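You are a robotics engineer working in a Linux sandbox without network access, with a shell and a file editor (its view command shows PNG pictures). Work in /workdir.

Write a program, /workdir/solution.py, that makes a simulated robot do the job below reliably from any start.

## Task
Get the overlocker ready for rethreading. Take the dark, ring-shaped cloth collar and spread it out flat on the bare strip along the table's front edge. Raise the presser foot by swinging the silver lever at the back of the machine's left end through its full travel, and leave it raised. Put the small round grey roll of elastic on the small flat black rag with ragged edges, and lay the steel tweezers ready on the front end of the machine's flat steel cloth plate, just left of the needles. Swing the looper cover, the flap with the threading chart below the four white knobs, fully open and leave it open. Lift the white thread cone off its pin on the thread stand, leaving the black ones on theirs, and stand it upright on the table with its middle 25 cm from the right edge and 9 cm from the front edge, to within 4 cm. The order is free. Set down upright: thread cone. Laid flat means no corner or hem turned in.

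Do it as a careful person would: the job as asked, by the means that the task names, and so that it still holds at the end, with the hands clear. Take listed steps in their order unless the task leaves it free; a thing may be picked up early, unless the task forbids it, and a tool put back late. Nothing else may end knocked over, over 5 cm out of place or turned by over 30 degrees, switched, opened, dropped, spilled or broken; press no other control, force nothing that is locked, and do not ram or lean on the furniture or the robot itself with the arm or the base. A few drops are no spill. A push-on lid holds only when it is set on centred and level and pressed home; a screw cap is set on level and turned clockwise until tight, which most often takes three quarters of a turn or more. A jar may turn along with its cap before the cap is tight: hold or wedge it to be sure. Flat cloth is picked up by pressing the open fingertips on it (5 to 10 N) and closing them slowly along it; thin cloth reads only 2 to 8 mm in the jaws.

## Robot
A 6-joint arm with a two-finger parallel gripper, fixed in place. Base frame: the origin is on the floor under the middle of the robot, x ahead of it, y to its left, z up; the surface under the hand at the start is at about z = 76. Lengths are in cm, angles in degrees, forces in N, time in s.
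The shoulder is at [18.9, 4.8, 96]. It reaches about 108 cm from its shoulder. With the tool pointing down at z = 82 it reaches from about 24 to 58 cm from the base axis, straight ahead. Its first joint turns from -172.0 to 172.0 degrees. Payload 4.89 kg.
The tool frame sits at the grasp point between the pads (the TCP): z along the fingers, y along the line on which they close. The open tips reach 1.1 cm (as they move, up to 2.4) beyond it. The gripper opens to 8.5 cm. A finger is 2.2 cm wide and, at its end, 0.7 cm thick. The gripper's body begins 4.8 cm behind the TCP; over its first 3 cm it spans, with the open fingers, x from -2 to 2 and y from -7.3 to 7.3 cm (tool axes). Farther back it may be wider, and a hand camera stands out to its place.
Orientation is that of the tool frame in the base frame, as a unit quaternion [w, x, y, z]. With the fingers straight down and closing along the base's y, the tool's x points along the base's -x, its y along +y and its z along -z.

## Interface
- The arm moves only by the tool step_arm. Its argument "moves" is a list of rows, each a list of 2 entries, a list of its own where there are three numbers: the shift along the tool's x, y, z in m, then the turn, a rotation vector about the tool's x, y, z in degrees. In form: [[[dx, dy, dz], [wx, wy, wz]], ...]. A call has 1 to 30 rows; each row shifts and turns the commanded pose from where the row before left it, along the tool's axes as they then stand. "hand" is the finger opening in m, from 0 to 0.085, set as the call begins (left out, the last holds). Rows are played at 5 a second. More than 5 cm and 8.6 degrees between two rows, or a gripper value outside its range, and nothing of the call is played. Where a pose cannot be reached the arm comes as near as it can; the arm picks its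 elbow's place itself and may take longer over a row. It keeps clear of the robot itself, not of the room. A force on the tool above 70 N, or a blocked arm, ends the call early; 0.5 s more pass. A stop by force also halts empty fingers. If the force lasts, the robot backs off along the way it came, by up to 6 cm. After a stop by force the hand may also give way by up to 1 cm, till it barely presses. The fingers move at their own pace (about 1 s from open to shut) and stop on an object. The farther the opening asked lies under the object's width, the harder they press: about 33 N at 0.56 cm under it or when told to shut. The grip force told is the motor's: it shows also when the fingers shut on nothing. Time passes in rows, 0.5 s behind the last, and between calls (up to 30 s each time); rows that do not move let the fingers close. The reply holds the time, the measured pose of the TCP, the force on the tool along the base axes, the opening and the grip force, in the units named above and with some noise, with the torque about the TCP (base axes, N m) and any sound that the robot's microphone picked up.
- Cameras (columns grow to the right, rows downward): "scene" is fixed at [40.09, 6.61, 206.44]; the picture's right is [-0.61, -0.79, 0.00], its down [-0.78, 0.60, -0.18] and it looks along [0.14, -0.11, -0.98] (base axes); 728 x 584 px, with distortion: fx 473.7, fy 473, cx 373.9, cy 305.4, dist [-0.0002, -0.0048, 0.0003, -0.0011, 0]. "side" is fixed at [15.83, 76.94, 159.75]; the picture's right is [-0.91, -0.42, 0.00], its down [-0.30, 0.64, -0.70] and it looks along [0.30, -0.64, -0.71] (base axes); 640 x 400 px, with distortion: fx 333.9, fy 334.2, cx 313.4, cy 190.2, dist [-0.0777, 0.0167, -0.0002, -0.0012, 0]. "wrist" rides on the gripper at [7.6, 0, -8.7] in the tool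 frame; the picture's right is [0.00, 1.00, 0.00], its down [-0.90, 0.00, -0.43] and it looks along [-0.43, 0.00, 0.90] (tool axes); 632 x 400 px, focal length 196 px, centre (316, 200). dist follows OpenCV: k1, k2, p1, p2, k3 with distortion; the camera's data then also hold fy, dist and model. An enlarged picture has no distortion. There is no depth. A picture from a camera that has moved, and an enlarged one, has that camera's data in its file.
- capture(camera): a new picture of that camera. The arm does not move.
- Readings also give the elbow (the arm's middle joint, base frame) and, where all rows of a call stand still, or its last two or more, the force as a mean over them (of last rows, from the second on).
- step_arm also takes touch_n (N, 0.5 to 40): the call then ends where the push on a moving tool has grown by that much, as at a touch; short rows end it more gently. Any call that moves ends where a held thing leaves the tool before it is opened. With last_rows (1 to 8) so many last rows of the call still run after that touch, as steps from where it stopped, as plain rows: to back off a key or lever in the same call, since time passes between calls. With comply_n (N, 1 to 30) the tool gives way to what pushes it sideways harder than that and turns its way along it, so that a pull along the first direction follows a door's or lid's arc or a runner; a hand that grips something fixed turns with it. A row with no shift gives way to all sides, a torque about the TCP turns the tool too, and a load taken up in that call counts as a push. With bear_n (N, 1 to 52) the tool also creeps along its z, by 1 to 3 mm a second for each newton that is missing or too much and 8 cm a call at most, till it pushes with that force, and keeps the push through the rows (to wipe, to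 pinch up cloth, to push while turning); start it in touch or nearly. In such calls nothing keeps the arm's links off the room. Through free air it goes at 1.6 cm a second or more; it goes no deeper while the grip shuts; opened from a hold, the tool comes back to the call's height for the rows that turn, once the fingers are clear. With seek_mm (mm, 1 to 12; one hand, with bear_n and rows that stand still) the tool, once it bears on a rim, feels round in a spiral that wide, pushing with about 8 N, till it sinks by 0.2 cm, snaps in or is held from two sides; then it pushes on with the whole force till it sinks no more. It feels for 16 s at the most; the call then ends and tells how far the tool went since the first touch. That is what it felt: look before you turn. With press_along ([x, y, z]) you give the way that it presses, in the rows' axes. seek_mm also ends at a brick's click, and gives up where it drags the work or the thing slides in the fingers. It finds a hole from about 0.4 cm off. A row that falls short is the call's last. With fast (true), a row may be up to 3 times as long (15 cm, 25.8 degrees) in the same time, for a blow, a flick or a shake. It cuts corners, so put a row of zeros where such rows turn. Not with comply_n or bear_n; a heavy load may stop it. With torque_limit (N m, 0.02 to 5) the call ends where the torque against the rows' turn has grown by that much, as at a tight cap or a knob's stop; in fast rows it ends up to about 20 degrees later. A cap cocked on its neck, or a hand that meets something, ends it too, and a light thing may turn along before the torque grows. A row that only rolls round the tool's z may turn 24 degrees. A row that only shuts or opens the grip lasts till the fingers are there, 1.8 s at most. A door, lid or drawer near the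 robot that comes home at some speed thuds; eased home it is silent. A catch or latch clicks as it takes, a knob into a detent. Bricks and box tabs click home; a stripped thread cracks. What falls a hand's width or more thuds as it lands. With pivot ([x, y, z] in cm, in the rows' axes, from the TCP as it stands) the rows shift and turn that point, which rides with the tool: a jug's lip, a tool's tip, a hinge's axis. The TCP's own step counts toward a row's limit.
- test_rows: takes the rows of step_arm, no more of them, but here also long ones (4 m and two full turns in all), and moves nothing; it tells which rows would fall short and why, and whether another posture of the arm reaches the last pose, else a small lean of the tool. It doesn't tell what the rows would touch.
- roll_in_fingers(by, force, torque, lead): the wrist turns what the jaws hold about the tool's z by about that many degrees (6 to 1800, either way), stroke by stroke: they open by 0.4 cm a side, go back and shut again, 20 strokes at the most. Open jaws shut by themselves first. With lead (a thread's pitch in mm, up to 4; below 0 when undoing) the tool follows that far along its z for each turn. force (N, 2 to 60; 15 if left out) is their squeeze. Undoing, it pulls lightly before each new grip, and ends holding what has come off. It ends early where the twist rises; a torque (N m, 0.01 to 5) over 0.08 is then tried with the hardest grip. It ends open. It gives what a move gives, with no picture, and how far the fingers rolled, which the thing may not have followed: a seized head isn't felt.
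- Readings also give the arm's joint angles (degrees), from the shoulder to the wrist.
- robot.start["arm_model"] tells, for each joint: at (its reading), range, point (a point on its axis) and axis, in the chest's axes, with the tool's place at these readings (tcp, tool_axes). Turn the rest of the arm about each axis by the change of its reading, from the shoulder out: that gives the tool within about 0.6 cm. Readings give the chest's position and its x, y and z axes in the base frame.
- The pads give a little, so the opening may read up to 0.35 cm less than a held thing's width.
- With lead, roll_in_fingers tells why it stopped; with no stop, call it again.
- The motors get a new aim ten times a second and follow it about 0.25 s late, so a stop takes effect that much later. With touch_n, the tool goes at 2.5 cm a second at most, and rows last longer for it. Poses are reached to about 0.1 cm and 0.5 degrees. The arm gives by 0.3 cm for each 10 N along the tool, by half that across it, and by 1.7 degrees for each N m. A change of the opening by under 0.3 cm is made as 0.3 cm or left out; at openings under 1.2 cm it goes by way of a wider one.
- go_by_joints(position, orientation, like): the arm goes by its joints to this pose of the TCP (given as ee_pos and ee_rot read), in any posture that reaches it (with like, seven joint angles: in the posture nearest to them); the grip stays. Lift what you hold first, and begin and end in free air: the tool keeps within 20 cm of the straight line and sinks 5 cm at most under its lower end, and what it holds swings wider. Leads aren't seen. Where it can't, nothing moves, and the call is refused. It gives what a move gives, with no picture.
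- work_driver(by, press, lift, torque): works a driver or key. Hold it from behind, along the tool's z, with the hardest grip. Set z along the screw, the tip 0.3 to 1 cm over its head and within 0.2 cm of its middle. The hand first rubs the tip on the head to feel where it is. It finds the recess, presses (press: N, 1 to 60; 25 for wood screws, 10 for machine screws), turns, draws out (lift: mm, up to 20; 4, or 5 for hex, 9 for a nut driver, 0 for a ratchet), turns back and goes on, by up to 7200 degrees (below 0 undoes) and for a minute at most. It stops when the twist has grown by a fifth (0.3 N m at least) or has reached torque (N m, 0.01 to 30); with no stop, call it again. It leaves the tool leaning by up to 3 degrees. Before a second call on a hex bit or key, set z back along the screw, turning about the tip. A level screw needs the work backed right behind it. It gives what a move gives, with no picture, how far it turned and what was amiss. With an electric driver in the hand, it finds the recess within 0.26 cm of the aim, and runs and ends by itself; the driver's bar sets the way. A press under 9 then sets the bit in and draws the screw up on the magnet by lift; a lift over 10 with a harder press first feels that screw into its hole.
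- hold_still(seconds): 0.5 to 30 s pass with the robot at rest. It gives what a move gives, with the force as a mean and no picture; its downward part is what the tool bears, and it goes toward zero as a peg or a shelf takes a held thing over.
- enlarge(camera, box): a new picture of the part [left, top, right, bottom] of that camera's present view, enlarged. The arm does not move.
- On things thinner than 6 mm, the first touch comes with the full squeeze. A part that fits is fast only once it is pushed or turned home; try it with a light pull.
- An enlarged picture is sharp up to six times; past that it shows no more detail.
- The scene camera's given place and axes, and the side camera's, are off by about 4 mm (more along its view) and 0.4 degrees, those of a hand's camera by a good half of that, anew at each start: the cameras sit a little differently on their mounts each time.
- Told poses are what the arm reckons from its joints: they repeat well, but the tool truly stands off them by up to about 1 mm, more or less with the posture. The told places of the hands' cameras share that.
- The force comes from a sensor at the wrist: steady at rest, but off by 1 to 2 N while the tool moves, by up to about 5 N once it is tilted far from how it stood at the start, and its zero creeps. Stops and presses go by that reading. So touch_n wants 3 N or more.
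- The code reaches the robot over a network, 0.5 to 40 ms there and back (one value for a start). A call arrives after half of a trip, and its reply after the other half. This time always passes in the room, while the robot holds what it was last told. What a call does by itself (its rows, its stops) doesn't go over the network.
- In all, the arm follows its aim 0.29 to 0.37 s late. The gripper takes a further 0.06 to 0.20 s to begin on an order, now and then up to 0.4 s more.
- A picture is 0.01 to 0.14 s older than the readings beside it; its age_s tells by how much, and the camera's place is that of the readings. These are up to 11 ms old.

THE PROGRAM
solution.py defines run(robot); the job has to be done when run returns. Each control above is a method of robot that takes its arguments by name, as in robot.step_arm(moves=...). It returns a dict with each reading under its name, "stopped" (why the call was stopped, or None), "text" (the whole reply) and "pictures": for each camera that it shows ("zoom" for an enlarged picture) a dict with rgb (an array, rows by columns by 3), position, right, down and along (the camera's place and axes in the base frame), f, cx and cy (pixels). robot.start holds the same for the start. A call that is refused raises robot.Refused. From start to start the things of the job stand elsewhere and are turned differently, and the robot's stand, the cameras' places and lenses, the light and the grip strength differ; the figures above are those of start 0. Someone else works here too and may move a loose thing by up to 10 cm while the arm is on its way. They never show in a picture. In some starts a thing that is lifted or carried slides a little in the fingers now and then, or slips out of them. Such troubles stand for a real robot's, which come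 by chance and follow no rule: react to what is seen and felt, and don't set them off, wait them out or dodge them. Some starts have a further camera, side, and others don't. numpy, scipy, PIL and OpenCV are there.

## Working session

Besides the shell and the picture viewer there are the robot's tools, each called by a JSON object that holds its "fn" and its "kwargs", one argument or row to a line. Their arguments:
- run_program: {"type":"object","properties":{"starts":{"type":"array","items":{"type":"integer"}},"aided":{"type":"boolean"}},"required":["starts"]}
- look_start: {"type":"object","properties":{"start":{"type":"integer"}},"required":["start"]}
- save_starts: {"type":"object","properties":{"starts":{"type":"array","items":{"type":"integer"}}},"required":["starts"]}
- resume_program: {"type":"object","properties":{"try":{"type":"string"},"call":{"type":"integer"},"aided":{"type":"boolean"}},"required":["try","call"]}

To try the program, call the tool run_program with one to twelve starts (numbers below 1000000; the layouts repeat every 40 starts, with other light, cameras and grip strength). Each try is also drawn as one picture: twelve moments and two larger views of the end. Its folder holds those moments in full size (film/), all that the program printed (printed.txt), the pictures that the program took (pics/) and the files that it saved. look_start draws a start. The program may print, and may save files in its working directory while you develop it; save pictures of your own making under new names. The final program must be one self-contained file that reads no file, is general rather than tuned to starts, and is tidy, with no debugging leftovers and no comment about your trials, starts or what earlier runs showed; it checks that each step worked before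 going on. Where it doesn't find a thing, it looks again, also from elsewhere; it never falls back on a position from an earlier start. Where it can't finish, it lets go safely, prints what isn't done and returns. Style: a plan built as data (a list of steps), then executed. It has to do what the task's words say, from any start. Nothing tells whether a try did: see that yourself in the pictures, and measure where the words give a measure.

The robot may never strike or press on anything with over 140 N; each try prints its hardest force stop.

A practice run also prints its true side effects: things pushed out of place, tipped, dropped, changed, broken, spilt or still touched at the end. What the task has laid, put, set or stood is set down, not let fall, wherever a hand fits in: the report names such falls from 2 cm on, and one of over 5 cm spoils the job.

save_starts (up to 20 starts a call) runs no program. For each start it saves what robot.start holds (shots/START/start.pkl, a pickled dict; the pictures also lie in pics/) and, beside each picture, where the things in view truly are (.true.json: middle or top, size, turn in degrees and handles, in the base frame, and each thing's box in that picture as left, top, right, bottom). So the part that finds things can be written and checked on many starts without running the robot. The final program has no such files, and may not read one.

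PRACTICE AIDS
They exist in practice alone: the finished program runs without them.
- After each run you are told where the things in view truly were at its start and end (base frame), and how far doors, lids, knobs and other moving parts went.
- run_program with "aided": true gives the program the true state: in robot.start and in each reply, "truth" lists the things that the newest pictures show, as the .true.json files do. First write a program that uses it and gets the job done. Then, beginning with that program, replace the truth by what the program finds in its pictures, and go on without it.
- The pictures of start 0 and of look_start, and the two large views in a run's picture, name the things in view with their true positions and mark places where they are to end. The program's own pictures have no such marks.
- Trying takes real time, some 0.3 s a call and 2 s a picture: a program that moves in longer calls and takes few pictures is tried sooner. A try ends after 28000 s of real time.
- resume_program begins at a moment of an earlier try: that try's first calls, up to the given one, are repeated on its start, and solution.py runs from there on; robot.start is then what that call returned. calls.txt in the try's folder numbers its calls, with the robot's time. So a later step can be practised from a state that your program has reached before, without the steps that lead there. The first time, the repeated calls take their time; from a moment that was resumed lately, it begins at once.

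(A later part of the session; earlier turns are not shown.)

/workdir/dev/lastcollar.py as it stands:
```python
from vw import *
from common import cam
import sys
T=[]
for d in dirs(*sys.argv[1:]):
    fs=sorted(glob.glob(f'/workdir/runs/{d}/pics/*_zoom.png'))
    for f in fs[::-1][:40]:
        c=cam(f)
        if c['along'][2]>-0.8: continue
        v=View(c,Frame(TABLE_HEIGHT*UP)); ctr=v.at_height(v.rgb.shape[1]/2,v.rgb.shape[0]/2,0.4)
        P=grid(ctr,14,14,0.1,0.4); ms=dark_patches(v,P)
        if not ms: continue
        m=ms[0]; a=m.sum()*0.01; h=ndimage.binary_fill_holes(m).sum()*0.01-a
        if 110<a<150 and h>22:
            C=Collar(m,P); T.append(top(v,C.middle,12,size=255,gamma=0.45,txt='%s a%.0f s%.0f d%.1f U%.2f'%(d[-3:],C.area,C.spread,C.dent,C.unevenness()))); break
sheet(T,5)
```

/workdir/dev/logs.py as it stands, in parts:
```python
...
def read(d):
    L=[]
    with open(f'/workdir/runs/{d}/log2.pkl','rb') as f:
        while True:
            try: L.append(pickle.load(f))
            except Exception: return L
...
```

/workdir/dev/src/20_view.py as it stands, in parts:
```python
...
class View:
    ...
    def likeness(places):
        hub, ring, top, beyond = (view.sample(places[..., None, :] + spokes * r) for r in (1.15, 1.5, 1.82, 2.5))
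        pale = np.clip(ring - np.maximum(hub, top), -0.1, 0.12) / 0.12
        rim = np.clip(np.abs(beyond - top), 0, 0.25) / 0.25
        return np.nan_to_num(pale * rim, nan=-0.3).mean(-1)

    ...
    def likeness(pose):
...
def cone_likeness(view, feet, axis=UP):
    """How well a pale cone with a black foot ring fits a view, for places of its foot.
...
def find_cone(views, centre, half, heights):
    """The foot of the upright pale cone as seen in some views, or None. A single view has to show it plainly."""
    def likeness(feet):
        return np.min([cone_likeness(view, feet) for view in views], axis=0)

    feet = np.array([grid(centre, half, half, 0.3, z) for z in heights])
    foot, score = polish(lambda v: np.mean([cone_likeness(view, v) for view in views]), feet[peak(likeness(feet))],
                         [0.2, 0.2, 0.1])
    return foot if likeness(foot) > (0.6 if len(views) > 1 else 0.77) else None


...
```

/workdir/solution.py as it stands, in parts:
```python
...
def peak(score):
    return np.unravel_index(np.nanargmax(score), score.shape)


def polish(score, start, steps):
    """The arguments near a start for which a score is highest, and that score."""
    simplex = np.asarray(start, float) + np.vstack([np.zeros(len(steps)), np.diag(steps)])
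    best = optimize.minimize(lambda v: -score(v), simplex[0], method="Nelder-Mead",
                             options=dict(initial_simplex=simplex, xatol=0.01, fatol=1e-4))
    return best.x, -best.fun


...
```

View /workdir/dev/m.png

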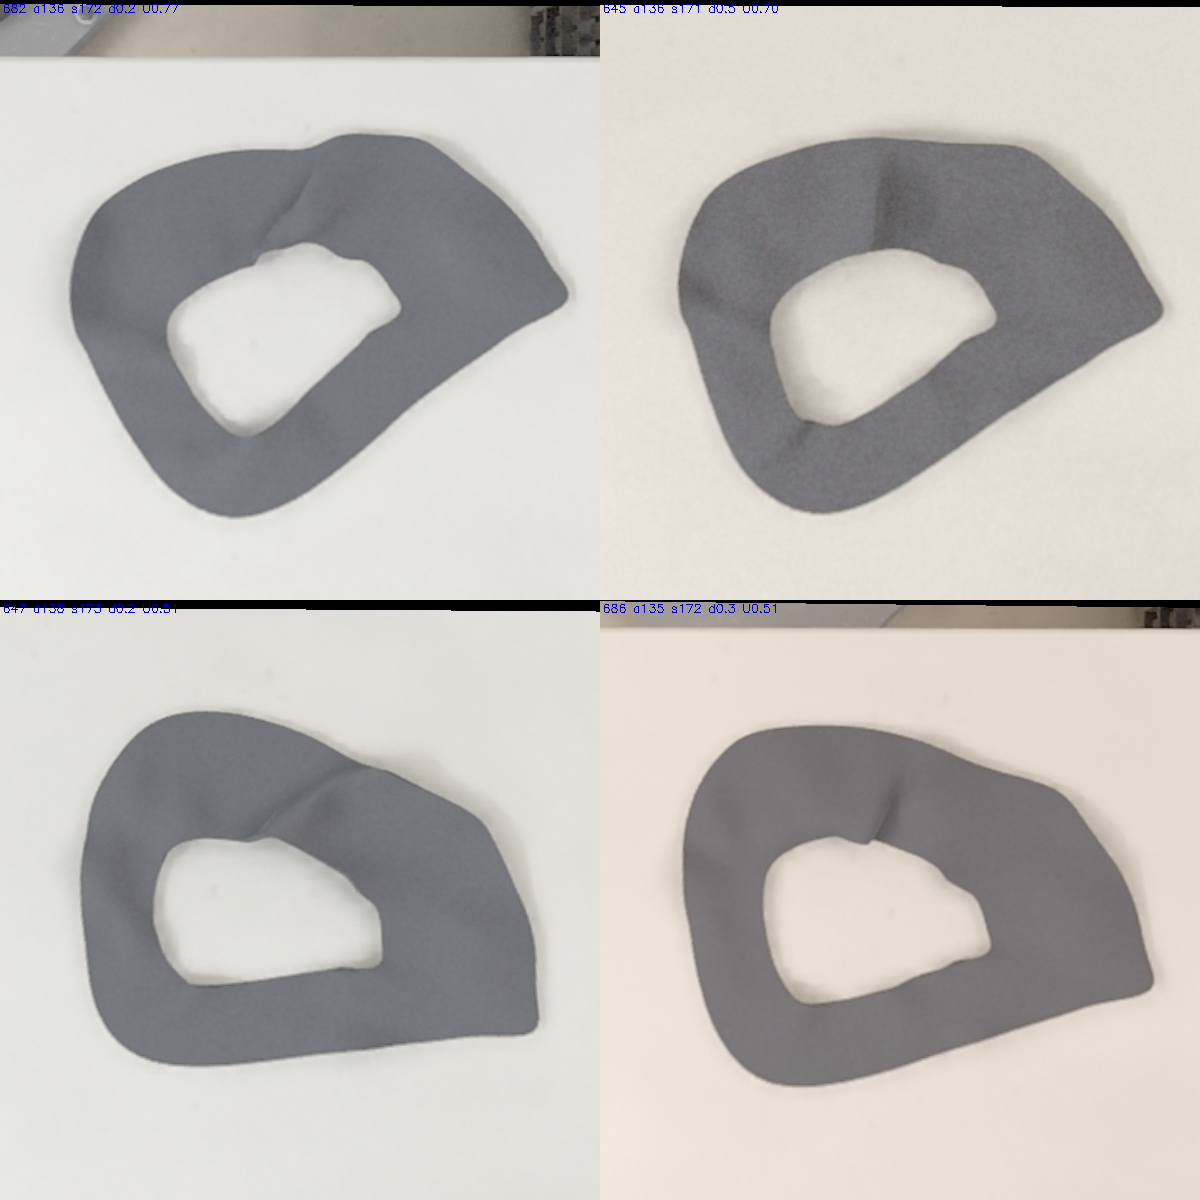

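```bash
cd /workdir/dev && cat build.sh && cp -r src src_old7 && for f in src/*.py; do echo $f; head -c 120 $f | cat -A | head -3; tail -c 60 $f | cat -A; done
python - <<'E'
import ast,re
src=open('/workdir/solution.py').read()
t=ast.parse(src)
names=[]
for n in ast.walk(t):
    if isinstance(n,(ast.FunctionDef,ast.ClassDef)): names.append(n.name)
for n in t.body:
    if isinstance(n,ast.Assign):
        for x in ast.walk(n.targets[0]):
            if isinstance(x,ast.Name): names.append(x.id)
for n in set(names):
    c=len(re.findall(r'\b'+n+r'\b',src))
    if c<2: print('unused',n)
# unused locals
for f in ast.walk(t):
    if isinstance(f,ast.FunctionDef):
        st={x.id for x in ast.walk(f) if isinstance(x,ast.Name) and isinstance(x.ctx,ast.Store)}|{a.arg for a in f.args.args}
        ld={x.id for x in ast.walk(f) if isinstance(x,ast.Name) and isinstance(x.ctx,ast.Load)}
        u=st-ld-{'_'}
        if u: print(f.name,u)
E
```

```text
#!/bin/bash
cd /workdir/dev; cat src/*.py "$@" > /workdir/solution.py; python -c "import ast;ast.parse(open('/workdir/solution.py').read())"; python -m pyflakes /workdir/solution.py 2>/dev/null | head
src/10_head.py
"""Gets an overlocker ready for rethreading.$
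$
Lengths are in cm and angles in degrees. The work frame stands on the tabl_base(origin), self.azimuth + azimuth)$
$
$
DOWN = lean(0, 0)$
$
src/20_view.py
$
# ---------------------------------------------------------------------------------------------- pictures$
$
a patch: patch[0])$
    return Collar(mask, points), cut_off$
src/30_hand.py
$
# ---------------------------------------------------------------------------------------------- the hand$
$
CAMERA_PLACE, axes))$
        return self.zoom(target, half)$
src/40_job.py
$
# ---------------------------------------------------------------------------------------------- the steps$
$
n(step.goal for step in undone) if undone else "All done.")$
find_cone {'score'}
```

```bash
cd /workdir/dev && echo >> src/20_view.py && echo >> src/30_hand.py && python - <<'E'
p='src/20_view.py'; s=open(p).read()
old='''    foot, score = polish(lambda v: np.mean([cone_likeness(view, v) for view in views]), feet[peak(likeness(feet))],
                         [0.2, 0.2, 0.1])
'''
new='''    guess = feet[peak(likeness(feet))]
    foot, _ = polish(lambda v: np.mean([cone_likeness(view, v) for view in views]), guess, [0.2, 0.2, 0.1])
'''
assert old in s; open(p,'w').write(s.replace(old,new))
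E
./build.sh && grep -n -B3 -A2 '^# -----' ../solution.py | head -40; awk 'length>120' ../solution.py; python mock.py 1 | tail -3
```

```text
57-    """The arm ran into something."""
58-
59-
60:# ---------------------------------------------------------------------------------------------- geometry
61-
62-def vec(*values):
--
172-DOWN = lean(0, 0)
173-
174-
175:# ---------------------------------------------------------------------------------------------- pictures
176-
177-class View:
--
578-    return Collar(mask, points), cut_off
579-
580-
581:# ---------------------------------------------------------------------------------------------- the hand
582-
583-class Hand:
--
773-        return self.zoom(target, half)
774-
775-
776:# ---------------------------------------------------------------------------------------------- the steps
777-
778-class Job:
--
1435-    return foot is not None and np.linalg.norm(foot - goal) < 2.5
1436-
1437-
1438:# ---------------------------------------------------------------------------------------------- the plan
1439-
1440-Step = namedtuple("Step", "goal act check tries")
lay the tweezers on the cloth plate: Trouble('the tweezers are held by an end, so they are laid down to be taken anew')
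Not done: raise the presser foot; open the looper cover
calls 315
```

{"fn": "run_program", "kwargs": {
  "starts": [728,730,731,733,736,737,739,742,743,744]
}}

```text
start 728: the program ran to its end; ended at 228 s after 134 calls; force stops 0; side effects: none; picture: runs/064_start728/film.png
truly, at the start (base frame, cm): collar middle [63.3, 8.1, 80.2], its own corners [[61.8, 10.7, 76.1], [60.1, 3.6, 77.1], [66.8, 3.4, 82.6], [68.8, 12.4, 76.3]], 67% lying open; sewing table front top [35.5, 1.0, 76.0], turned -90.0 degrees; foot lifter lever middle [83.0, 4.8, 95.0], turned to -0.0 degrees (shut 0.0, open 40.0); elastic roll middle [53.0, -22.9, 76.6], turned 179.0 degrees; rag middle [60.2, -37.3, 76.2], its own corners [[58.2, -28.6, 76.1], [55.3, -43.9, 76.2], [65.9, -44.8, 76.1], [64.4, -30.1, 76.1]], 100% lying open; tweezers middle [45.7, -18.7, 76.4], turned 61.0 degrees; cloth plate top [66.0, 3.0, 82.5], turned -90.0 degrees; looper cover middle [66.7, -13.4, 84.5], turned to -0.0 degrees (shut 0.0, open 80.0); part-used thread cone middle [78.2, -47.4, 98.4], turned -30.0 degrees; lamp head middle [65.2, -2.2, 108.6], turned to 0.0 degrees (shut -50.0, open 50.0); machine thread middle [70.8, -28.5, 106.5]; lamp neck middle [74.7, -13.2, 105.2], turned to 0.0 degrees (shut -25.0, open 70.0); machine thread middle [74.2, -25.7, 106.5]; upper looper tension knob middle [65.8, -16.3, 93.7], turned to 0.0 degrees (shut -120.0, open 120.0); right needle tension knob middle [65.8, -13.1, 93.7], turned to 0.0 degrees (shut -120.0, open 120.0); lower looper tension knob middle [65.8, -19.5, 93.7], turned to 0.0 degrees (shut -120.0, open 120.0)
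truly, at the end (base frame, cm): collar middle [36.1, 32.2, 76.3], its own corners [[31.8, 38.2, 76.1], [29.7, 26.6, 76.1], [41.1, 26.7, 76.1], [40.0, 42.2, 76.1]], 100% lying open; sewing table front top [35.5, 1.0, 76.0], turned -90.0 degrees; foot lifter lever middle [83.0, 3.9, 92.6], turned to 40.0 degrees (shut 0.0, open 40.0); elastic roll middle [60.4, -37.2, 76.7], turned 179.0 degrees; rag middle [60.3, -37.6, 76.1], its own corners [[58.4, -28.9, 76.2], [55.2, -44.2, 76.1], [65.8, -45.3, 76.1], [64.6, -30.6, 76.1]], 100% lying open; tweezers middle [65.7, 3.5, 82.9], turned 57.0 degrees; cloth plate top [66.0, 3.0, 82.5], turned -90.0 degrees; looper cover middle [59.8, -13.4, 79.2], turned to 80.0 degrees (shut 0.0, open 80.0); part-used thread cone middle [30.9, -35.3, 82.4], turned -5.0 degrees
truly, parts that move: foot lifter lever turns from 0 (shut) to 40 (open) degrees: -0 at the start, -0 to 40 on the way, 40 at the end; looper cover turns from 0 (shut) to 80 (open) degrees: -0 at the start, -0 to 80 on the way, 80 at the end; lamp head turns from -50 (shut) to 50 (open) degrees: 0 at the start, 0 to 0 on the way, 0 at the end; lamp neck turns from -25 (shut) to 70 (open) degrees: 0 at the start, 0 to 0 on the way, 0 at the end; upper looper tension knob turns from -120 (shut) to 120 (open) degrees: 0 at the start, 0 to 0 on the way, 0 at the end; right needle tension knob turns from -120 (shut) to 120 (open) degrees: 0 at the start, 0 to 0 on the way, 0 at the end; lower looper tension knob turns from -120 (shut) to 120 (open) degrees: 0 at the start, 0 to 0 on the way, 0 at the end; needle bar slides from 0 (shut) to 20 (open) mm: 0 at the start, 0 to 0 on the way, 0 at the end
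All done.

start 730: the program ran to its end; ended at 291 s after 167 calls; force stops 0; side effects: none; picture: runs/064_start730/film.png
truly, at the start (base frame, cm): collar middle [63.3, 8.1, 80.2], its own corners [[61.8, 10.7, 76.1], [60.1, 3.6, 77.1], [66.8, 3.4, 82.6], [68.8, 12.5, 76.3]], 67% lying open; sewing table front top [35.5, 1.0, 76.0], turned -90.0 degrees; foot lifter lever middle [83.0, 4.8, 95.0], turned to -0.0 degrees (shut 0.0, open 40.0); elastic roll middle [46.5, -11.4, 76.6], turned -48.0 degrees; rag middle [60.3, -37.3, 76.2], its own corners [[58.2, -28.6, 76.1], [55.4, -43.9, 76.2], [66.0, -44.8, 76.1], [64.4, -30.1, 76.1]], 100% lying open; tweezers middle [57.2, -17.4, 76.4], turned -82.0 degrees; cloth plate top [66.0, 3.0, 82.5], turned -90.0 degrees; looper cover middle [66.7, -13.3, 84.5], turned to -0.0 degrees (shut 0.0, open 80.0); part-used thread cone middle [78.2, -47.4, 98.4], turned -30.0 degrees; lamp head middle [65.2, -2.2, 108.6], turned to 0.0 degrees (shut -50.0, open 50.0); lamp neck middle [74.7, -13.2, 105.2], turned to 0.0 degrees (shut -25.0, open 70.0); machine thread middle [70.8, -28.5, 106.5]; left needle tension knob middle [65.8, -9.9, 93.7], turned to 0.0 degrees (shut -120.0, open 120.0); right needle tension knob middle [65.8, -13.1, 93.7], turned to 0.0 degrees (shut -120.0, open 120.0); machine thread middle [74.2, -25.7, 106.5]; upper looper tension knob middle [65.8, -16.3, 93.7], turned to 0.0 degrees (shut -120.0, open 120.0)
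truly, at the end (base frame, cm): collar middle [34.6, 30.7, 76.3], its own corners [[32.4, 37.5, 76.1], [26.6, 27.3, 76.2], [37.5, 24.2, 76.5], [41.5, 39.1, 76.1]], 100% lying open; sewing table front top [35.5, 1.0, 76.0], turned -90.0 degrees; foot lifter lever middle [83.0, 3.9, 92.6], turned to 40.0 degrees (shut 0.0, open 40.0); elastic roll middle [60.5, -37.1, 76.7], turned -48.0 degrees; rag middle [60.3, -37.3, 76.1], its own corners [[58.2, -28.6, 76.1], [55.4, -43.9, 76.2], [66.0, -44.8, 76.1], [64.4, -30.1, 76.1]], 100% lying open; tweezers middle [66.4, 3.6, 82.9], turned -122.0 degrees; cloth plate top [66.0, 3.0, 82.5], turned -90.0 degrees; looper cover middle [59.8, -13.3, 79.2], turned to 80.0 degrees (shut 0.0, open 80.0); part-used thread cone middle [30.7, -34.5, 82.4], turned -2.0 degrees
truly, parts that move: foot lifter lever turns from 0 (shut) to 40 (open) degrees: -0 at the start, -0 to 40 on the way, 40 at the end; looper cover turns from 0 (shut) to 80 (open) degrees: -0 at the start, -0 to 80 on the way, 80 at the end; lamp head turns from -50 (shut) to 50 (open) degrees: 0 at the start, 0 to 0 on the way, 0 at the end; lamp neck turns from -25 (shut) to 70 (open) degrees: 0 at the start, 0 to 0 on the way, 0 at the end; left needle tension knob turns from -120 (shut) to 120 (open) degrees: 0 at the start, 0 to 0 on the way, 0 at the end; right needle tension knob turns from -120 (shut) to 120 (open) degrees: 0 at the start, 0 to 0 on the way, 0 at the end; upper looper tension knob turns from -120 (shut) to 120 (open) degrees: 0 at the start, 0 to 0 on the way, 0 at the end; lower looper tension knob turns from -120 (shut) to 120 (open) degrees: 0 at the start, 0 to 0 on the way, 0 at the end
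spread the collar flat on the front strip: Trouble('the fingers closed to 0.00 cm, which is not the thing')
All done.

start 731: the program ran to its end; ended at 254 s after 149 calls; force stops 0; side effects: none; picture: runs/064_start731/film.png
truly, at the start (base frame, cm): collar middle [63.3, 18.1, 80.2], its own corners [[61.8, 20.7, 76.1], [60.1, 13.6, 77.1], [66.8, 13.4, 82.6], [68.8, 22.5, 76.3]], 67% lying open; sewing table front top [35.5, 11.0, 76.0], turned -90.0 degrees; foot lifter lever middle [83.0, 14.8, 95.0], turned to -0.0 degrees (shut 0.0, open 40.0); elastic roll middle [49.8, -2.3, 76.6], turned 24.0 degrees; rag middle [60.3, -27.3, 76.2], its own corners [[58.2, -18.6, 76.1], [55.4, -33.9, 76.2], [66.0, -34.8, 76.1], [64.4, -20.1, 76.1]], 100% lying open; tweezers middle [57.2, -7.4, 76.4], turned -82.0 degrees; cloth plate top [66.0, 13.0, 82.5], turned -90.0 degrees; looper cover middle [66.7, -3.3, 84.5], turned to -0.0 degrees (shut 0.0, open 80.0); part-used thread cone middle [78.2, -37.4, 98.4], turned -30.0 degrees; lamp head middle [65.2, 7.8, 108.6], turned to 0.0 degrees (shut -50.0, open 50.0); lamp neck middle [74.7, -3.2, 105.2], turned to 0.0 degrees (shut -25.0, open 70.0); left needle tension knob middle [65.8, 0.1, 93.7], turned to 0.0 degrees (shut -120.0, open 120.0); foot pressure screw middle [75.8, 9.0, 100.6], turned to 0.0 degrees (shut -180.0, open 180.0); right needle tension knob middle [65.8, -3.1, 93.7], turned to 0.0 degrees (shut -120.0, open 120.0); machine thread middle [80.1, -5.2, 107.5]; machine thread middle [78.0, -9.7, 107.5]
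truly, at the end (base frame, cm): collar middle [35.4, 41.8, 76.3], its own corners [[31.5, 47.9, 76.1], [28.7, 36.4, 76.1], [40.1, 36.0, 76.1], [39.9, 51.5, 76.1]], 100% lying open; sewing table front top [35.5, 11.0, 76.0], turned -90.0 degrees; foot lifter lever middle [83.0, 13.9, 92.6], turned to 40.0 degrees (shut 0.0, open 40.0); elastic roll middle [60.5, -27.2, 76.7], turned 23.0 degrees; rag middle [60.2, -27.5, 76.2], its own corners [[58.1, -18.9, 76.1], [55.3, -34.2, 76.2], [65.9, -35.0, 76.1], [64.3, -20.3, 76.1]], 100% lying open; tweezers middle [65.8, 13.2, 82.9], turned -122.0 degrees; cloth plate top [66.0, 13.0, 82.5], turned -90.0 degrees; looper cover middle [59.8, -3.3, 79.2], turned to 80.0 degrees (shut 0.0, open 80.0); part-used thread cone middle [29.6, -26.2, 82.4], turned 9.0 degrees
truly, parts that move: foot lifter lever turns from 0 (shut) to 40 (open) degrees: -0 at the start, -0 to 40 on the way, 40 at the end; looper cover turns from 0 (shut) to 80 (open) degrees: -0 at the start, -0 to 80 on the way, 80 at the end; lamp head turns from -50 (shut) to 50 (open) degrees: 0 at the start, 0 to 0 on the way, 0 at the end; lamp neck turns from -25 (shut) to 70 (open) degrees: 0 at the start, 0 to 0 on the way, 0 at the end; left needle tension knob turns from -120 (shut) to 120 (open) degrees: 0 at the start, 0 to 0 on the way, 0 at the end; foot pressure screw turns from -180 (shut) to 180 (open) degrees: 0 at the start, 0 to 0 on the way, 0 at the end; right needle tension knob turns from -120 (shut) to 120 (open) degrees: 0 at the start, 0 to 0 on the way, 0 at the end; upper looper tension knob turns from -120 (shut) to 120 (open) degrees: 0 at the start, 0 to 0 on the way, 0 at the end
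lay the tweezers on the cloth plate: Trouble('stopped in row 7: the held thing left the tool; the commanded pose is now the measured one')
All done.

start 733: the program ran to its end; ended at 472 s after 280 calls; force stops 0; side effects: none; picture: runs/064_start733/film.png
truly, at the start (base frame, cm): collar middle [63.3, 8.1, 80.2], its own corners [[61.8, 10.7, 76.1], [60.1, 3.6, 77.1], [66.8, 3.4, 82.6], [68.8, 12.5, 76.3]], 67% lying open; sewing table front top [35.5, 1.0, 76.0], turned -90.0 degrees; foot lifter lever middle [83.0, 4.8, 95.0], turned to -0.0 degrees (shut 0.0, open 40.0); elastic roll middle [52.3, -15.0, 76.6], turned -13.0 degrees; rag middle [60.3, -37.3, 76.2], its own corners [[58.2, -28.6, 76.1], [55.4, -43.9, 76.2], [66.0, -44.8, 76.1], [64.4, -30.1, 76.1]], 100% lying open; tweezers middle [40.8, -11.6, 76.4], turned 130.0 degrees; cloth plate top [66.0, 3.0, 82.5], turned -90.0 degrees; looper cover middle [66.7, -13.3, 84.5], turned to -0.0 degrees (shut 0.0, open 80.0); part-used thread cone middle [78.2, -47.4, 98.4], turned -30.0 degrees; lamp head middle [65.2, -2.2, 108.6], turned to 0.0 degrees (shut -50.0, open 50.0); lamp neck middle [74.7, -13.2, 105.2], turned to 0.0 degrees (shut -25.0, open 70.0); machine thread middle [70.8, -28.5, 106.5]; left needle tension knob middle [65.8, -9.9, 93.7], turned to 0.0 degrees (shut -120.0, open 120.0); right needle tension knob middle [65.8, -13.1, 93.7], turned to 0.0 degrees (shut -120.0, open 120.0); upper looper tension knob middle [65.8, -16.3, 93.7], turned to 0.0 degrees (shut -120.0, open 120.0); machine thread middle [74.2, -25.7, 106.5]
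truly, at the end (base frame, cm): collar middle [37.7, 31.6, 76.3], its own corners [[33.0, 37.5, 76.2], [31.8, 25.9, 76.1], [42.9, 26.1, 76.1], [41.3, 41.5, 76.1]], 100% lying open; sewing table front top [35.5, 1.0, 76.0], turned -90.0 degrees; foot lifter lever middle [83.0, 3.9, 92.6], turned to 40.0 degrees (shut 0.0, open 40.0); elastic roll middle [60.4, -37.1, 76.7], turned -13.0 degrees; rag middle [60.2, -38.0, 76.1], its own corners [[58.3, -29.3, 76.1], [55.1, -44.5, 76.1], [65.7, -45.7, 76.1], [64.5, -31.0, 76.1]], 100% lying open; tweezers middle [66.2, 3.2, 82.9], turned -124.0 degrees; cloth plate top [66.0, 3.0, 82.5], turned -90.0 degrees; looper cover middle [59.8, -13.3, 79.2], turned to 80.0 degrees (shut 0.0, open 80.0); part-used thread cone middle [30.1, -35.2, 82.4], turned 2.0 degrees
truly, parts that move: foot lifter lever turns from 0 (shut) to 40 (open) degrees: -0 at the start, -0 to 40 on the way, 40 at the end; looper cover turns from 0 (shut) to 80 (open) degrees: -0 at the start, -0 to 80 on the way, 80 at the end; lamp head turns from -50 (shut) to 50 (open) degrees: 0 at the start, 0 to 0 on the way, 0 at the end; lamp neck turns from -25 (shut) to 70 (open) degrees: 0 at the start, 0 to 0 on the way, 0 at the end; left needle tension knob turns from -120 (shut) to 120 (open) degrees: 0 at the start, 0 to 0 on the way, 0 at the end; right needle tension knob turns from -120 (shut) to 120 (open) degrees: 0 at the start, 0 to 0 on the way, 0 at the end; upper looper tension knob turns from -120 (shut) to 120 (open) degrees: 0 at the start, 0 to 0 on the way, 0 at the end; lower looper tension knob turns from -120 (shut) to 120 (open) degrees: 0 at the start, 0 to 0 on the way, 0 at the end
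lay the tweezers on the cloth plate: Trouble('stopped in row 7: the held thing left the tool; the commanded pose is now the measured one')
All done.

start 736: the program ran to its end; ended at 535 s after 289 calls; force stops 0; side effects: none; picture: runs/064_start736/film.png
truly, at the start (base frame, cm): collar middle [63.3, 8.1, 80.2], its own corners [[61.8, 10.7, 76.1], [60.1, 3.6, 77.1], [66.8, 3.4, 82.6], [68.8, 12.5, 76.3]], 67% lying open; sewing table front top [35.5, 1.0, 76.0], turned -90.0 degrees; foot lifter lever middle [83.0, 4.8, 95.0], turned to -0.0 degrees (shut 0.0, open 40.0); elastic roll middle [45.1, -12.8, 76.6], turned -109.0 degrees; rag middle [60.3, -37.3, 76.2], its own corners [[58.2, -28.6, 76.1], [55.4, -43.9, 76.2], [66.0, -44.8, 76.1], [64.4, -30.1, 76.1]], 100% lying open; tweezers middle [57.2, -17.4, 76.4], turned -82.0 degrees; cloth plate top [66.0, 3.0, 82.5], turned -90.0 degrees; looper cover middle [66.7, -13.3, 84.5], turned to -0.0 degrees (shut 0.0, open 80.0); part-used thread cone middle [78.2, -47.4, 98.4], turned -30.0 degrees; lamp head middle [65.2, -2.2, 108.6], turned to 0.0 degrees (shut -50.0, open 50.0)
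truly, at the end (base frame, cm): collar middle [34.8, 34.8, 76.3], its own corners [[39.4, 28.9, 76.2], [40.9, 40.4, 76.1], [29.7, 40.2, 76.3], [31.0, 25.0, 76.1]], 100% lying open; sewing table front top [35.5, 1.0, 76.0], turned -90.0 degrees; foot lifter lever middle [83.0, 3.9, 92.6], turned to 40.0 degrees (shut 0.0, open 40.0); elastic roll middle [60.5, -37.1, 76.7], turned -109.0 degrees; rag middle [60.2, -37.2, 76.1], its own corners [[58.2, -28.6, 76.1], [55.3, -43.8, 76.2], [65.9, -44.8, 76.1], [64.4, -30.1, 76.1]], 100% lying open; tweezers middle [66.4, 3.4, 82.9], turned -121.0 degrees; cloth plate top [66.0, 3.0, 82.5], turned -90.0 degrees; looper cover middle [59.8, -13.3, 79.2], turned to 80.0 degrees (shut 0.0, open 80.0); part-used thread cone middle [30.8, -34.9, 82.4], turned -4.0 degrees
truly, parts that move: foot lifter lever turns from 0 (shut) to 40 (open) degrees: -0 at the start, -0 to 40 on the way, 40 at the end; looper cover turns from 0 (shut) to 80 (open) degrees: -0 at the start, -0 to 80 on the way, 80 at the end; lamp head turns from -50 (shut) to 50 (open) degrees: 0 at the start, 0 to 0 on the way, 0 at the end; needle bar slides from 0 (shut) to 20 (open) mm: 0 at the start, 0 to 0 on the way, 0 at the end; left needle tension knob turns from -120 (shut) to 120 (open) degrees: 0 at the start, 0 to 0 on the way, 0 at the end; presser foot slides from 0 (shut) to 8 (open) mm: -0 at the start, -0 to 8 on the way, 8 at the end; right needle tension knob turns from -120 (shut) to 120 (open) degrees: 0 at the start, 0 to 0 on the way, 0 at the end; upper looper tension knob turns from -120 (shut) to 120 (open) degrees: 0 at the start, 0 to 0 on the way, 0 at the end
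spread the collar flat on the front strip: Trouble('the fingers closed to 0.00 cm, which is not the thing')
All done.

start 737: the program ran to its end; ended at 254 s after 149 calls; force stops 0; side effects: none; picture: runs/064_start737/film.png
truly, at the start (base frame, cm): collar middle [63.3, -11.9, 80.2], its own corners [[61.8, -9.3, 76.1], [60.1, -16.4, 77.1], [66.8, -16.6, 82.6], [68.8, -7.5, 76.3]], 67% lying open; sewing table front top [35.5, -19.0, 76.0], turned -90.0 degrees; foot lifter lever middle [83.0, -15.2, 95.0], turned to -0.0 degrees (shut 0.0, open 40.0); elastic roll middle [46.2, -33.4, 76.6], turned 140.0 degrees; rag middle [60.3, -57.3, 76.2], its own corners [[58.2, -48.6, 76.1], [55.4, -63.9, 76.2], [66.0, -64.8, 76.1], [64.4, -50.1, 76.1]], 100% lying open; tweezers middle [57.2, -37.4, 76.4], turned -82.0 degrees; cloth plate top [66.0, -17.0, 82.5], turned -90.0 degrees; looper cover middle [66.7, -33.3, 84.5], turned to -0.0 degrees (shut 0.0, open 80.0); part-used thread cone middle [78.2, -67.4, 98.4], turned -30.0 degrees; lamp head middle [65.2, -22.2, 108.6], turned to 0.0 degrees (shut -50.0, open 50.0); lamp neck middle [74.7, -33.2, 105.2], turned to 0.0 degrees (shut -25.0, open 70.0); foot pressure screw middle [75.8, -21.0, 100.6], turned to 0.0 degrees (shut -180.0, open 180.0); left needle tension knob middle [65.8, -29.9, 93.7], turned to 0.0 degrees (shut -120.0, open 120.0); right needle tension knob middle [65.8, -33.1, 93.7], turned to 0.0 degrees (shut -120.0, open 120.0); machine thread middle [80.1, -35.2, 107.5]; machine thread middle [78.0, -39.7, 107.5]
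truly, at the end (base frame, cm): collar middle [36.6, 12.5, 76.3], its own corners [[32.6, 18.8, 76.3], [30.0, 7.3, 76.1], [41.3, 6.6, 76.1], [41.1, 22.1, 76.1]], 100% lying open; sewing table front top [35.5, -19.0, 76.0], turned -90.0 degrees; foot lifter lever middle [83.0, -16.1, 92.6], turned to 40.0 degrees (shut 0.0, open 40.0); elastic roll middle [60.5, -57.2, 76.7], turned 140.0 degrees; rag middle [60.1, -57.8, 76.1], its own corners [[58.2, -49.0, 76.1], [55.1, -64.3, 76.1], [65.7, -65.4, 76.1], [64.4, -50.6, 76.1]], 100% lying open; tweezers middle [66.1, -16.7, 82.9], turned 57.0 degrees; cloth plate top [66.0, -17.0, 82.5], turned -90.0 degrees; looper cover middle [59.8, -33.3, 79.2], turned to 80.0 degrees (shut 0.0, open 80.0); part-used thread cone middle [31.2, -55.0, 82.4], turned -13.0 degrees
truly, parts that move: foot lifter lever turns from 0 (shut) to 40 (open) degrees: -0 at the start, -0 to 40 on the way, 40 at the end; looper cover turns from 0 (shut) to 80 (open) degrees: -0 at the start, -0 to 80 on the way, 80 at the end; lamp head turns from -50 (shut) to 50 (open) degrees: 0 at the start, 0 to 0 on the way, 0 at the end; lamp neck turns from -25 (shut) to 70 (open) degrees: 0 at the start, 0 to 0 on the way, 0 at the end; foot pressure screw turns from -180 (shut) to 180 (open) degrees: 0 at the start, 0 to 0 on the way, 0 at the end; left needle tension knob turns from -120 (shut) to 120 (open) degrees: 0 at the start, 0 to 0 on the way, 0 at the end; right needle tension knob turns from -120 (shut) to 120 (open) degrees: 0 at the start, 0 to 0 on the way, 0 at the end; upper looper tension knob turns from -120 (shut) to 120 (open) degrees: 0 at the start, 0 to 0 on the way, 0 at the end
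lay the tweezers on the cloth plate: Trouble('stopped in row 7: the held thing left the tool; the commanded pose is now the measured one')
All done.

start 739: the program ran to its end; ended at 227 s after 134 calls; force stops 0; side effects: none; picture: runs/064_start739/film.png
truly, at the start (base frame, cm): collar middle [63.3, -11.9, 80.2], its own corners [[61.8, -9.3, 76.1], [60.1, -16.4, 77.1], [66.8, -16.6, 82.6], [68.8, -7.6, 76.3]], 67% lying open; sewing table front top [35.5, -19.0, 76.0], turned -90.0 degrees; foot lifter lever middle [83.0, -15.2, 95.0], turned to -0.0 degrees (shut 0.0, open 40.0); elastic roll middle [53.8, -37.6, 76.6], turned -90.0 degrees; rag middle [60.2, -57.3, 76.2], its own corners [[58.2, -48.6, 76.1], [55.3, -63.9, 76.2], [65.9, -64.8, 76.1], [64.4, -50.1, 76.1]], 100% lying open; tweezers middle [44.9, -36.8, 76.4], turned 44.0 degrees; cloth plate top [66.0, -17.0, 82.5], turned -90.0 degrees; looper cover middle [66.7, -33.4, 84.5], turned to -0.0 degrees (shut 0.0, open 80.0); part-used thread cone middle [78.2, -67.4, 98.4], turned -30.0 degrees; lamp head middle [65.2, -22.2, 108.6], turned to 0.0 degrees (shut -50.0, open 50.0)
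truly, at the end (base frame, cm): collar middle [36.6, 11.3, 76.3], its own corners [[33.4, 18.2, 76.1], [29.6, 7.2, 76.1], [40.6, 4.6, 76.1], [42.4, 19.9, 76.1]], 100% lying open; sewing table front top [35.5, -19.0, 76.0], turned -90.0 degrees; foot lifter lever middle [83.0, -16.1, 92.6], turned to 40.0 degrees (shut 0.0, open 40.0); elastic roll middle [60.5, -57.1, 76.7], turned -87.0 degrees; rag middle [60.4, -58.4, 76.1], its own corners [[58.6, -49.7, 76.2], [55.3, -64.9, 76.1], [65.9, -66.1, 76.1], [64.7, -51.4, 76.1]], 100% lying open; tweezers middle [65.8, -16.4, 82.9], turned 57.0 degrees; cloth plate top [66.0, -17.0, 82.5], turned -90.0 degrees; looper cover middle [59.8, -33.4, 79.2], turned to 80.0 degrees (shut 0.0, open 80.0); part-used thread cone middle [30.8, -54.9, 82.4], turned -18.0 degrees
truly, parts that move: foot lifter lever turns from 0 (shut) to 40 (open) degrees: -0 at the start, -0 to 40 on the way, 40 at the end; looper cover turns from 0 (shut) to 80 (open) degrees: -0 at the start, -0 to 80 on the way, 80 at the end; lamp head turns from -50 (shut) to 50 (open) degrees: 0 at the start, 0 to 0 on the way, 0 at the end; lower looper tension knob turns from -120 (shut) to 120 (open) degrees: 0 at the start, 0 to 0 on the way, 0 at the end; upper looper tension knob turns from -120 (shut) to 120 (open) degrees: 0 at the start, 0 to 0 on the way, 0 at the end; right needle tension knob turns from -120 (shut) to 120 (open) degrees: 0 at the start, 0 to 0 on the way, 0 at the end; needle bar slides from 0 (shut) to 20 (open) mm: 0 at the start, 0 to 0 on the way, 0 at the end; tweezers arm turns from 0 (shut) to 4 (open) degrees: -0 at the start, -0 to 4.3 on the way, -0 at the end
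All done.

start 742: the program ran to its end; ended at 538 s after 311 calls; force stops 0; side effects: none; picture: runs/064_start742/film.png
truly, at the start (base frame, cm): collar middle [63.3, 18.1, 80.2], its own corners [[61.8, 20.7, 76.1], [60.1, 13.6, 77.1], [66.8, 13.4, 82.6], [68.8, 22.5, 76.3]], 67% lying open; sewing table front top [35.5, 11.0, 76.0], turned -90.0 degrees; foot lifter lever middle [83.0, 14.8, 95.0], turned to -0.0 degrees (shut 0.0, open 40.0); elastic roll middle [52.2, -6.1, 76.6], turned -58.0 degrees; rag middle [60.3, -27.3, 76.2], its own corners [[58.2, -18.6, 76.1], [55.4, -33.9, 76.2], [66.0, -34.8, 76.1], [64.4, -20.1, 76.1]], 100% lying open; tweezers middle [39.8, -4.6, 76.4], turned -155.0 degrees; cloth plate top [66.0, 13.0, 82.5], turned -90.0 degrees; looper cover middle [66.7, -3.3, 84.5], turned to -0.0 degrees (shut 0.0, open 80.0); part-used thread cone middle [78.2, -37.4, 98.4], turned -30.0 degrees; lamp head middle [65.2, 7.8, 108.6], turned to 0.0 degrees (shut -50.0, open 50.0); foot pressure screw middle [75.8, 9.0, 100.6], turned to 0.0 degrees (shut -180.0, open 180.0); left needle tension knob middle [65.8, 0.1, 93.7], turned to 0.0 degrees (shut -120.0, open 120.0); lamp neck middle [74.7, -3.2, 105.2], turned to 0.0 degrees (shut -25.0, open 70.0); right needle tension knob middle [65.8, -3.1, 93.7], turned to 0.0 degrees (shut -120.0, open 120.0); needle bar middle [69.1, 8.4, 87.6], slid to 0.0 (shut 0.0, open 2.0); upper looper tension knob middle [65.8, -6.3, 93.7], turned to 0.0 degrees (shut -120.0, open 120.0)
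truly, at the end (base frame, cm): collar middle [38.0, 41.9, 76.3], its own corners [[34.9, 48.2, 76.1], [30.5, 37.5, 76.1], [41.8, 35.7, 76.6], [43.7, 51.0, 76.1]], 100% lying open; sewing table front top [35.5, 11.0, 76.0], turned -90.0 degrees; foot lifter lever middle [83.0, 13.9, 92.6], turned to 40.0 degrees (shut 0.0, open 40.0); elastic roll middle [60.5, -27.2, 76.7], turned -58.0 degrees; rag middle [60.2, -27.7, 76.1], its own corners [[58.3, -19.0, 76.1], [55.3, -34.2, 76.2], [65.9, -35.3, 76.1], [64.5, -20.6, 76.1]], 100% lying open; tweezers middle [66.3, 13.4, 82.9], turned -123.0 degrees; cloth plate top [66.0, 13.0, 82.5], turned -90.0 degrees; looper cover middle [59.8, -3.3, 79.2], turned to 80.0 degrees (shut 0.0, open 80.0); part-used thread cone middle [30.6, -24.8, 82.4], turned 10.0 degrees
truly, parts that move: foot lifter lever turns from 0 (shut) to 40 (open) degrees: -0 at the start, -0 to 40 on the way, 40 at the end; looper cover turns from 0 (shut) to 80 (open) degrees: -0 at the start, -0 to 80 on the way, 80 at the end; lamp head turns from -50 (shut) to 50 (open) degrees: 0 at the start, 0 to 0 on the way, 0 at the end; foot pressure screw turns from -180 (shut) to 180 (open) degrees: 0 at the start, 0 to 0 on the way, 0 at the end; left needle tension knob turns from -120 (shut) to 120 (open) degrees: 0 at the start, 0 to 0 on the way, 0 at the end; lamp neck turns from -25 (shut) to 70 (open) degrees: 0 at the start, 0 to 0 on the way, 0 at the end; right needle tension knob turns from -120 (shut) to 120 (open) degrees: 0 at the start, 0 to 0 on the way, 0 at the end; needle bar slides from 0 (shut) to 20 (open) mm: 0 at the start, 0 to 0 on the way, 0 at the end
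lay the tweezers on the cloth plate: Trouble('the tweezers are held by an end, so they are laid down to be taken anew')
All done.

start 743: the program ran to its end; ended at 356 s after 217 calls; force stops 0; side effects: none; picture: runs/064_start743/film.png
truly, at the start (base frame, cm): collar middle [63.3, 8.1, 80.2], its own corners [[61.8, 10.7, 76.1], [60.1, 3.6, 77.1], [66.8, 3.4, 82.6], [68.8, 12.4, 76.3]], 67% lying open; sewing table front top [35.5, 1.0, 76.0], turned -90.0 degrees; foot lifter lever middle [83.0, 4.8, 95.0], turned to -0.0 degrees (shut 0.0, open 40.0); elastic roll middle [50.3, -16.2, 76.6], turned -83.0 degrees; rag middle [60.2, -37.3, 76.2], its own corners [[58.2, -28.6, 76.1], [55.3, -43.9, 76.2], [65.9, -44.8, 76.1], [64.4, -30.1, 76.1]], 100% lying open; tweezers middle [45.7, -20.1, 76.4], turned -85.0 degrees; cloth plate top [66.0, 3.0, 82.5], turned -90.0 degrees; looper cover middle [66.7, -13.4, 84.5], turned to -0.0 degrees (shut 0.0, open 80.0); part-used thread cone middle [78.2, -47.4, 98.4], turned -30.0 degrees; lamp head middle [65.2, -2.2, 108.6], turned to 0.0 degrees (shut -50.0, open 50.0); lamp neck middle [74.7, -13.2, 105.2], turned to 0.0 degrees (shut -25.0, open 70.0); machine thread middle [78.0, -19.7, 107.5]; left needle tension knob middle [65.8, -9.9, 93.7], turned to 0.0 degrees (shut -120.0, open 120.0); machine thread middle [80.1, -15.2, 107.5]; right needle tension knob middle [65.8, -13.1, 93.7], turned to 0.0 degrees (shut -120.0, open 120.0); machine thread middle [70.8, -28.5, 106.5]
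truly, at the end (base frame, cm): collar middle [33.9, 25.1, 76.3], its own corners [[30.0, 30.8, 76.1], [27.2, 19.7, 76.1], [38.2, 19.6, 76.1], [38.2, 35.1, 76.1]], 100% lying open; sewing table front top [35.5, 1.0, 76.0], turned -90.0 degrees; foot lifter lever middle [83.0, 3.9, 92.6], turned to 40.0 degrees (shut 0.0, open 40.0); elastic roll middle [60.3, -37.3, 76.7], turned -83.0 degrees; rag middle [60.2, -37.6, 76.1], its own corners [[58.2, -28.9, 76.1], [55.3, -44.2, 76.1], [65.9, -45.2, 76.1], [64.4, -30.4, 76.1]], 100% lying open; tweezers middle [65.9, 3.4, 82.9], turned 57.0 degrees; cloth plate top [66.0, 3.0, 82.5], turned -90.0 degrees; looper cover middle [59.8, -13.4, 79.2], turned to 80.0 degrees (shut 0.0, open 80.0); part-used thread cone middle [31.0, -34.0, 82.4], turned -3.0 degrees
truly, parts that move: foot lifter lever turns from 0 (shut) to 40 (open) degrees: -0 at the start, -0 to 40 on the way, 40 at the end; looper cover turns from 0 (shut) to 80 (open) degrees: -0 at the start, -0 to 80 on the way, 80 at the end; lamp head turns from -50 (shut) to 50 (open) degrees: 0 at the start, 0 to 0 on the way, 0 at the end; lamp neck turns from -25 (shut) to 70 (open) degrees: 0 at the start, 0 to 0 on the way, 0 at the end; left needle tension knob turns from -120 (shut) to 120 (open) degrees: 0 at the start, 0 to 0 on the way, 0 at the end; right needle tension knob turns from -120 (shut) to 120 (open) degrees: 0 at the start, 0 to 0 on the way, 0 at the end; upper looper tension knob turns from -120 (shut) to 120 (open) degrees: 0 at the start, 0 to 0 on the way, 0 at the end; lower looper tension knob turns from -120 (shut) to 120 (open) degrees: 0 at the start, 0 to 0 on the way, 0 at the end
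All done.

start 744: the program ran to its end; ended at 401 s after 228 calls; force stops 0; side effects: none; picture: runs/064_start744/film.png
truly, at the start (base frame, cm): collar middle [63.3, 18.1, 80.2], its own corners [[61.8, 20.7, 76.1], [60.1, 13.6, 77.1], [66.8, 13.4, 82.6], [68.8, 22.4, 76.3]], 67% lying open; sewing table front top [35.5, 11.0, 76.0], turned -90.0 degrees; foot lifter lever middle [83.0, 14.8, 95.0], turned to -0.0 degrees (shut 0.0, open 40.0); elastic roll middle [47.0, -8.9, 76.6], turned -3.0 degrees; rag middle [60.3, -27.3, 76.2], its own corners [[58.2, -18.6, 76.1], [55.3, -33.9, 76.2], [65.9, -34.8, 76.1], [64.4, -20.1, 76.1]], 100% lying open; tweezers middle [57.2, -7.4, 76.4], turned -82.0 degrees; cloth plate top [66.0, 13.0, 82.5], turned -90.0 degrees; looper cover middle [66.7, -3.4, 84.5], turned to -0.0 degrees (shut 0.0, open 80.0); part-used thread cone middle [78.2, -37.4, 98.4], turned -30.0 degrees; machine thread middle [70.8, -18.5, 106.5]; needle magnet middle [70.4, -16.5, 98.8], turned -70.0 degrees; machine thread middle [74.2, -15.7, 106.5]; lower looper tension knob middle [65.8, -9.5, 93.7], turned to 0.0 degrees (shut -120.0, open 120.0); upper looper tension knob middle [65.8, -6.3, 93.7], turned to 0.0 degrees (shut -120.0, open 120.0); machine thread middle [78.0, -9.7, 107.5]; plus key middle [68.0, -17.4, 84.0], slid to -0.0 (shut 0.0, open 0.2)
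truly, at the end (base frame, cm): collar middle [32.7, 35.8, 76.2], its own corners [[29.0, 41.9, 76.1], [25.8, 30.8, 76.1], [37.2, 29.9, 76.1], [37.6, 45.4, 76.1]], 100% lying open; sewing table front top [35.5, 11.0, 76.0], turned -90.0 degrees; foot lifter lever middle [83.0, 13.9, 92.6], turned to 40.0 degrees (shut 0.0, open 40.0); elastic roll middle [60.3, -27.4, 76.7], turned -3.0 degrees; rag middle [60.2, -27.3, 76.1], its own corners [[58.2, -18.6, 76.1], [55.3, -33.9, 76.2], [65.9, -34.8, 76.1], [64.4, -20.1, 76.1]], 100% lying open; tweezers middle [66.4, 13.1, 82.9], turned -120.0 degrees; cloth plate top [66.0, 13.0, 82.5], turned -90.0 degrees; looper cover middle [59.8, -3.4, 79.2], turned to 80.0 degrees (shut 0.0, open 80.0); part-used thread cone middle [30.5, -25.8, 82.4], turned 9.0 degrees
truly, parts that move: foot lifter lever turns from 0 (shut) to 40 (open) degrees: -0 at the start, -0 to 40 on the way, 40 at the end; looper cover turns from 0 (shut) to 80 (open) degrees: -0 at the start, -0 to 80 on the way, 80 at the end; lower looper tension knob turns from -120 (shut) to 120 (open) degrees: 0 at the start, 0 to 0 on the way, 0 at the end; upper looper tension knob turns from -120 (shut) to 120 (open) degrees: 0 at the start, 0 to 0 on the way, 0 at the end; plus key slides from 0 (shut) to 2 (open) mm: -0 at the start, -0 to -0 on the way, -0 at the end; needle bar slides from 0 (shut) to 20 (open) mm: 0 at the start, 0 to 0 on the way, 0 at the end; lamp head turns from -50 (shut) to 50 (open) degrees: 0 at the start, 0 to 0 on the way, 0 at the end; left needle tension knob turns from -120 (shut) to 120 (open) degrees: 0 at the start, 0 to 0 on the way, 0 at the end
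All done.
```

```bash
cd /workdir/runs; for s in 064_start731 064_start733 064_start737 063_start719; do echo == $s; n=$(grep -n 'left the tool' $s/calls.txt | head -1 | cut -d: -f1); [ -z "$n" ] && { head -5 $s/calls.txt | cut -c1-300; continue; }; sed -n "$((n-7)),$((n+3))p" $s/calls.txt | cut -c1-260; done; cd ../dev; python lastcollar.py 064
```

```text
== 064_start731
1 0.0 s capture
2 0.3 s capture
3 2.0 s step_arm
4 4.8 s step_arm
5 4.8 s enlarge
== 064_start733
1 0.1 s capture
2 1.4 s step_arm
3 4.4 s step_arm
4 4.4 s enlarge
5 7.3 s step_arm
== 064_start737
1 0.0 s capture
2 0.3 s capture
3 2.1 s step_arm
4 4.9 s step_arm
5 5.0 s enlarge
== 063_start719
1 0.1 s capture
2 1.2 s step_arm
3 4.3 s step_arm
4 4.4 s enlarge
5 7.3 s step_arm
```

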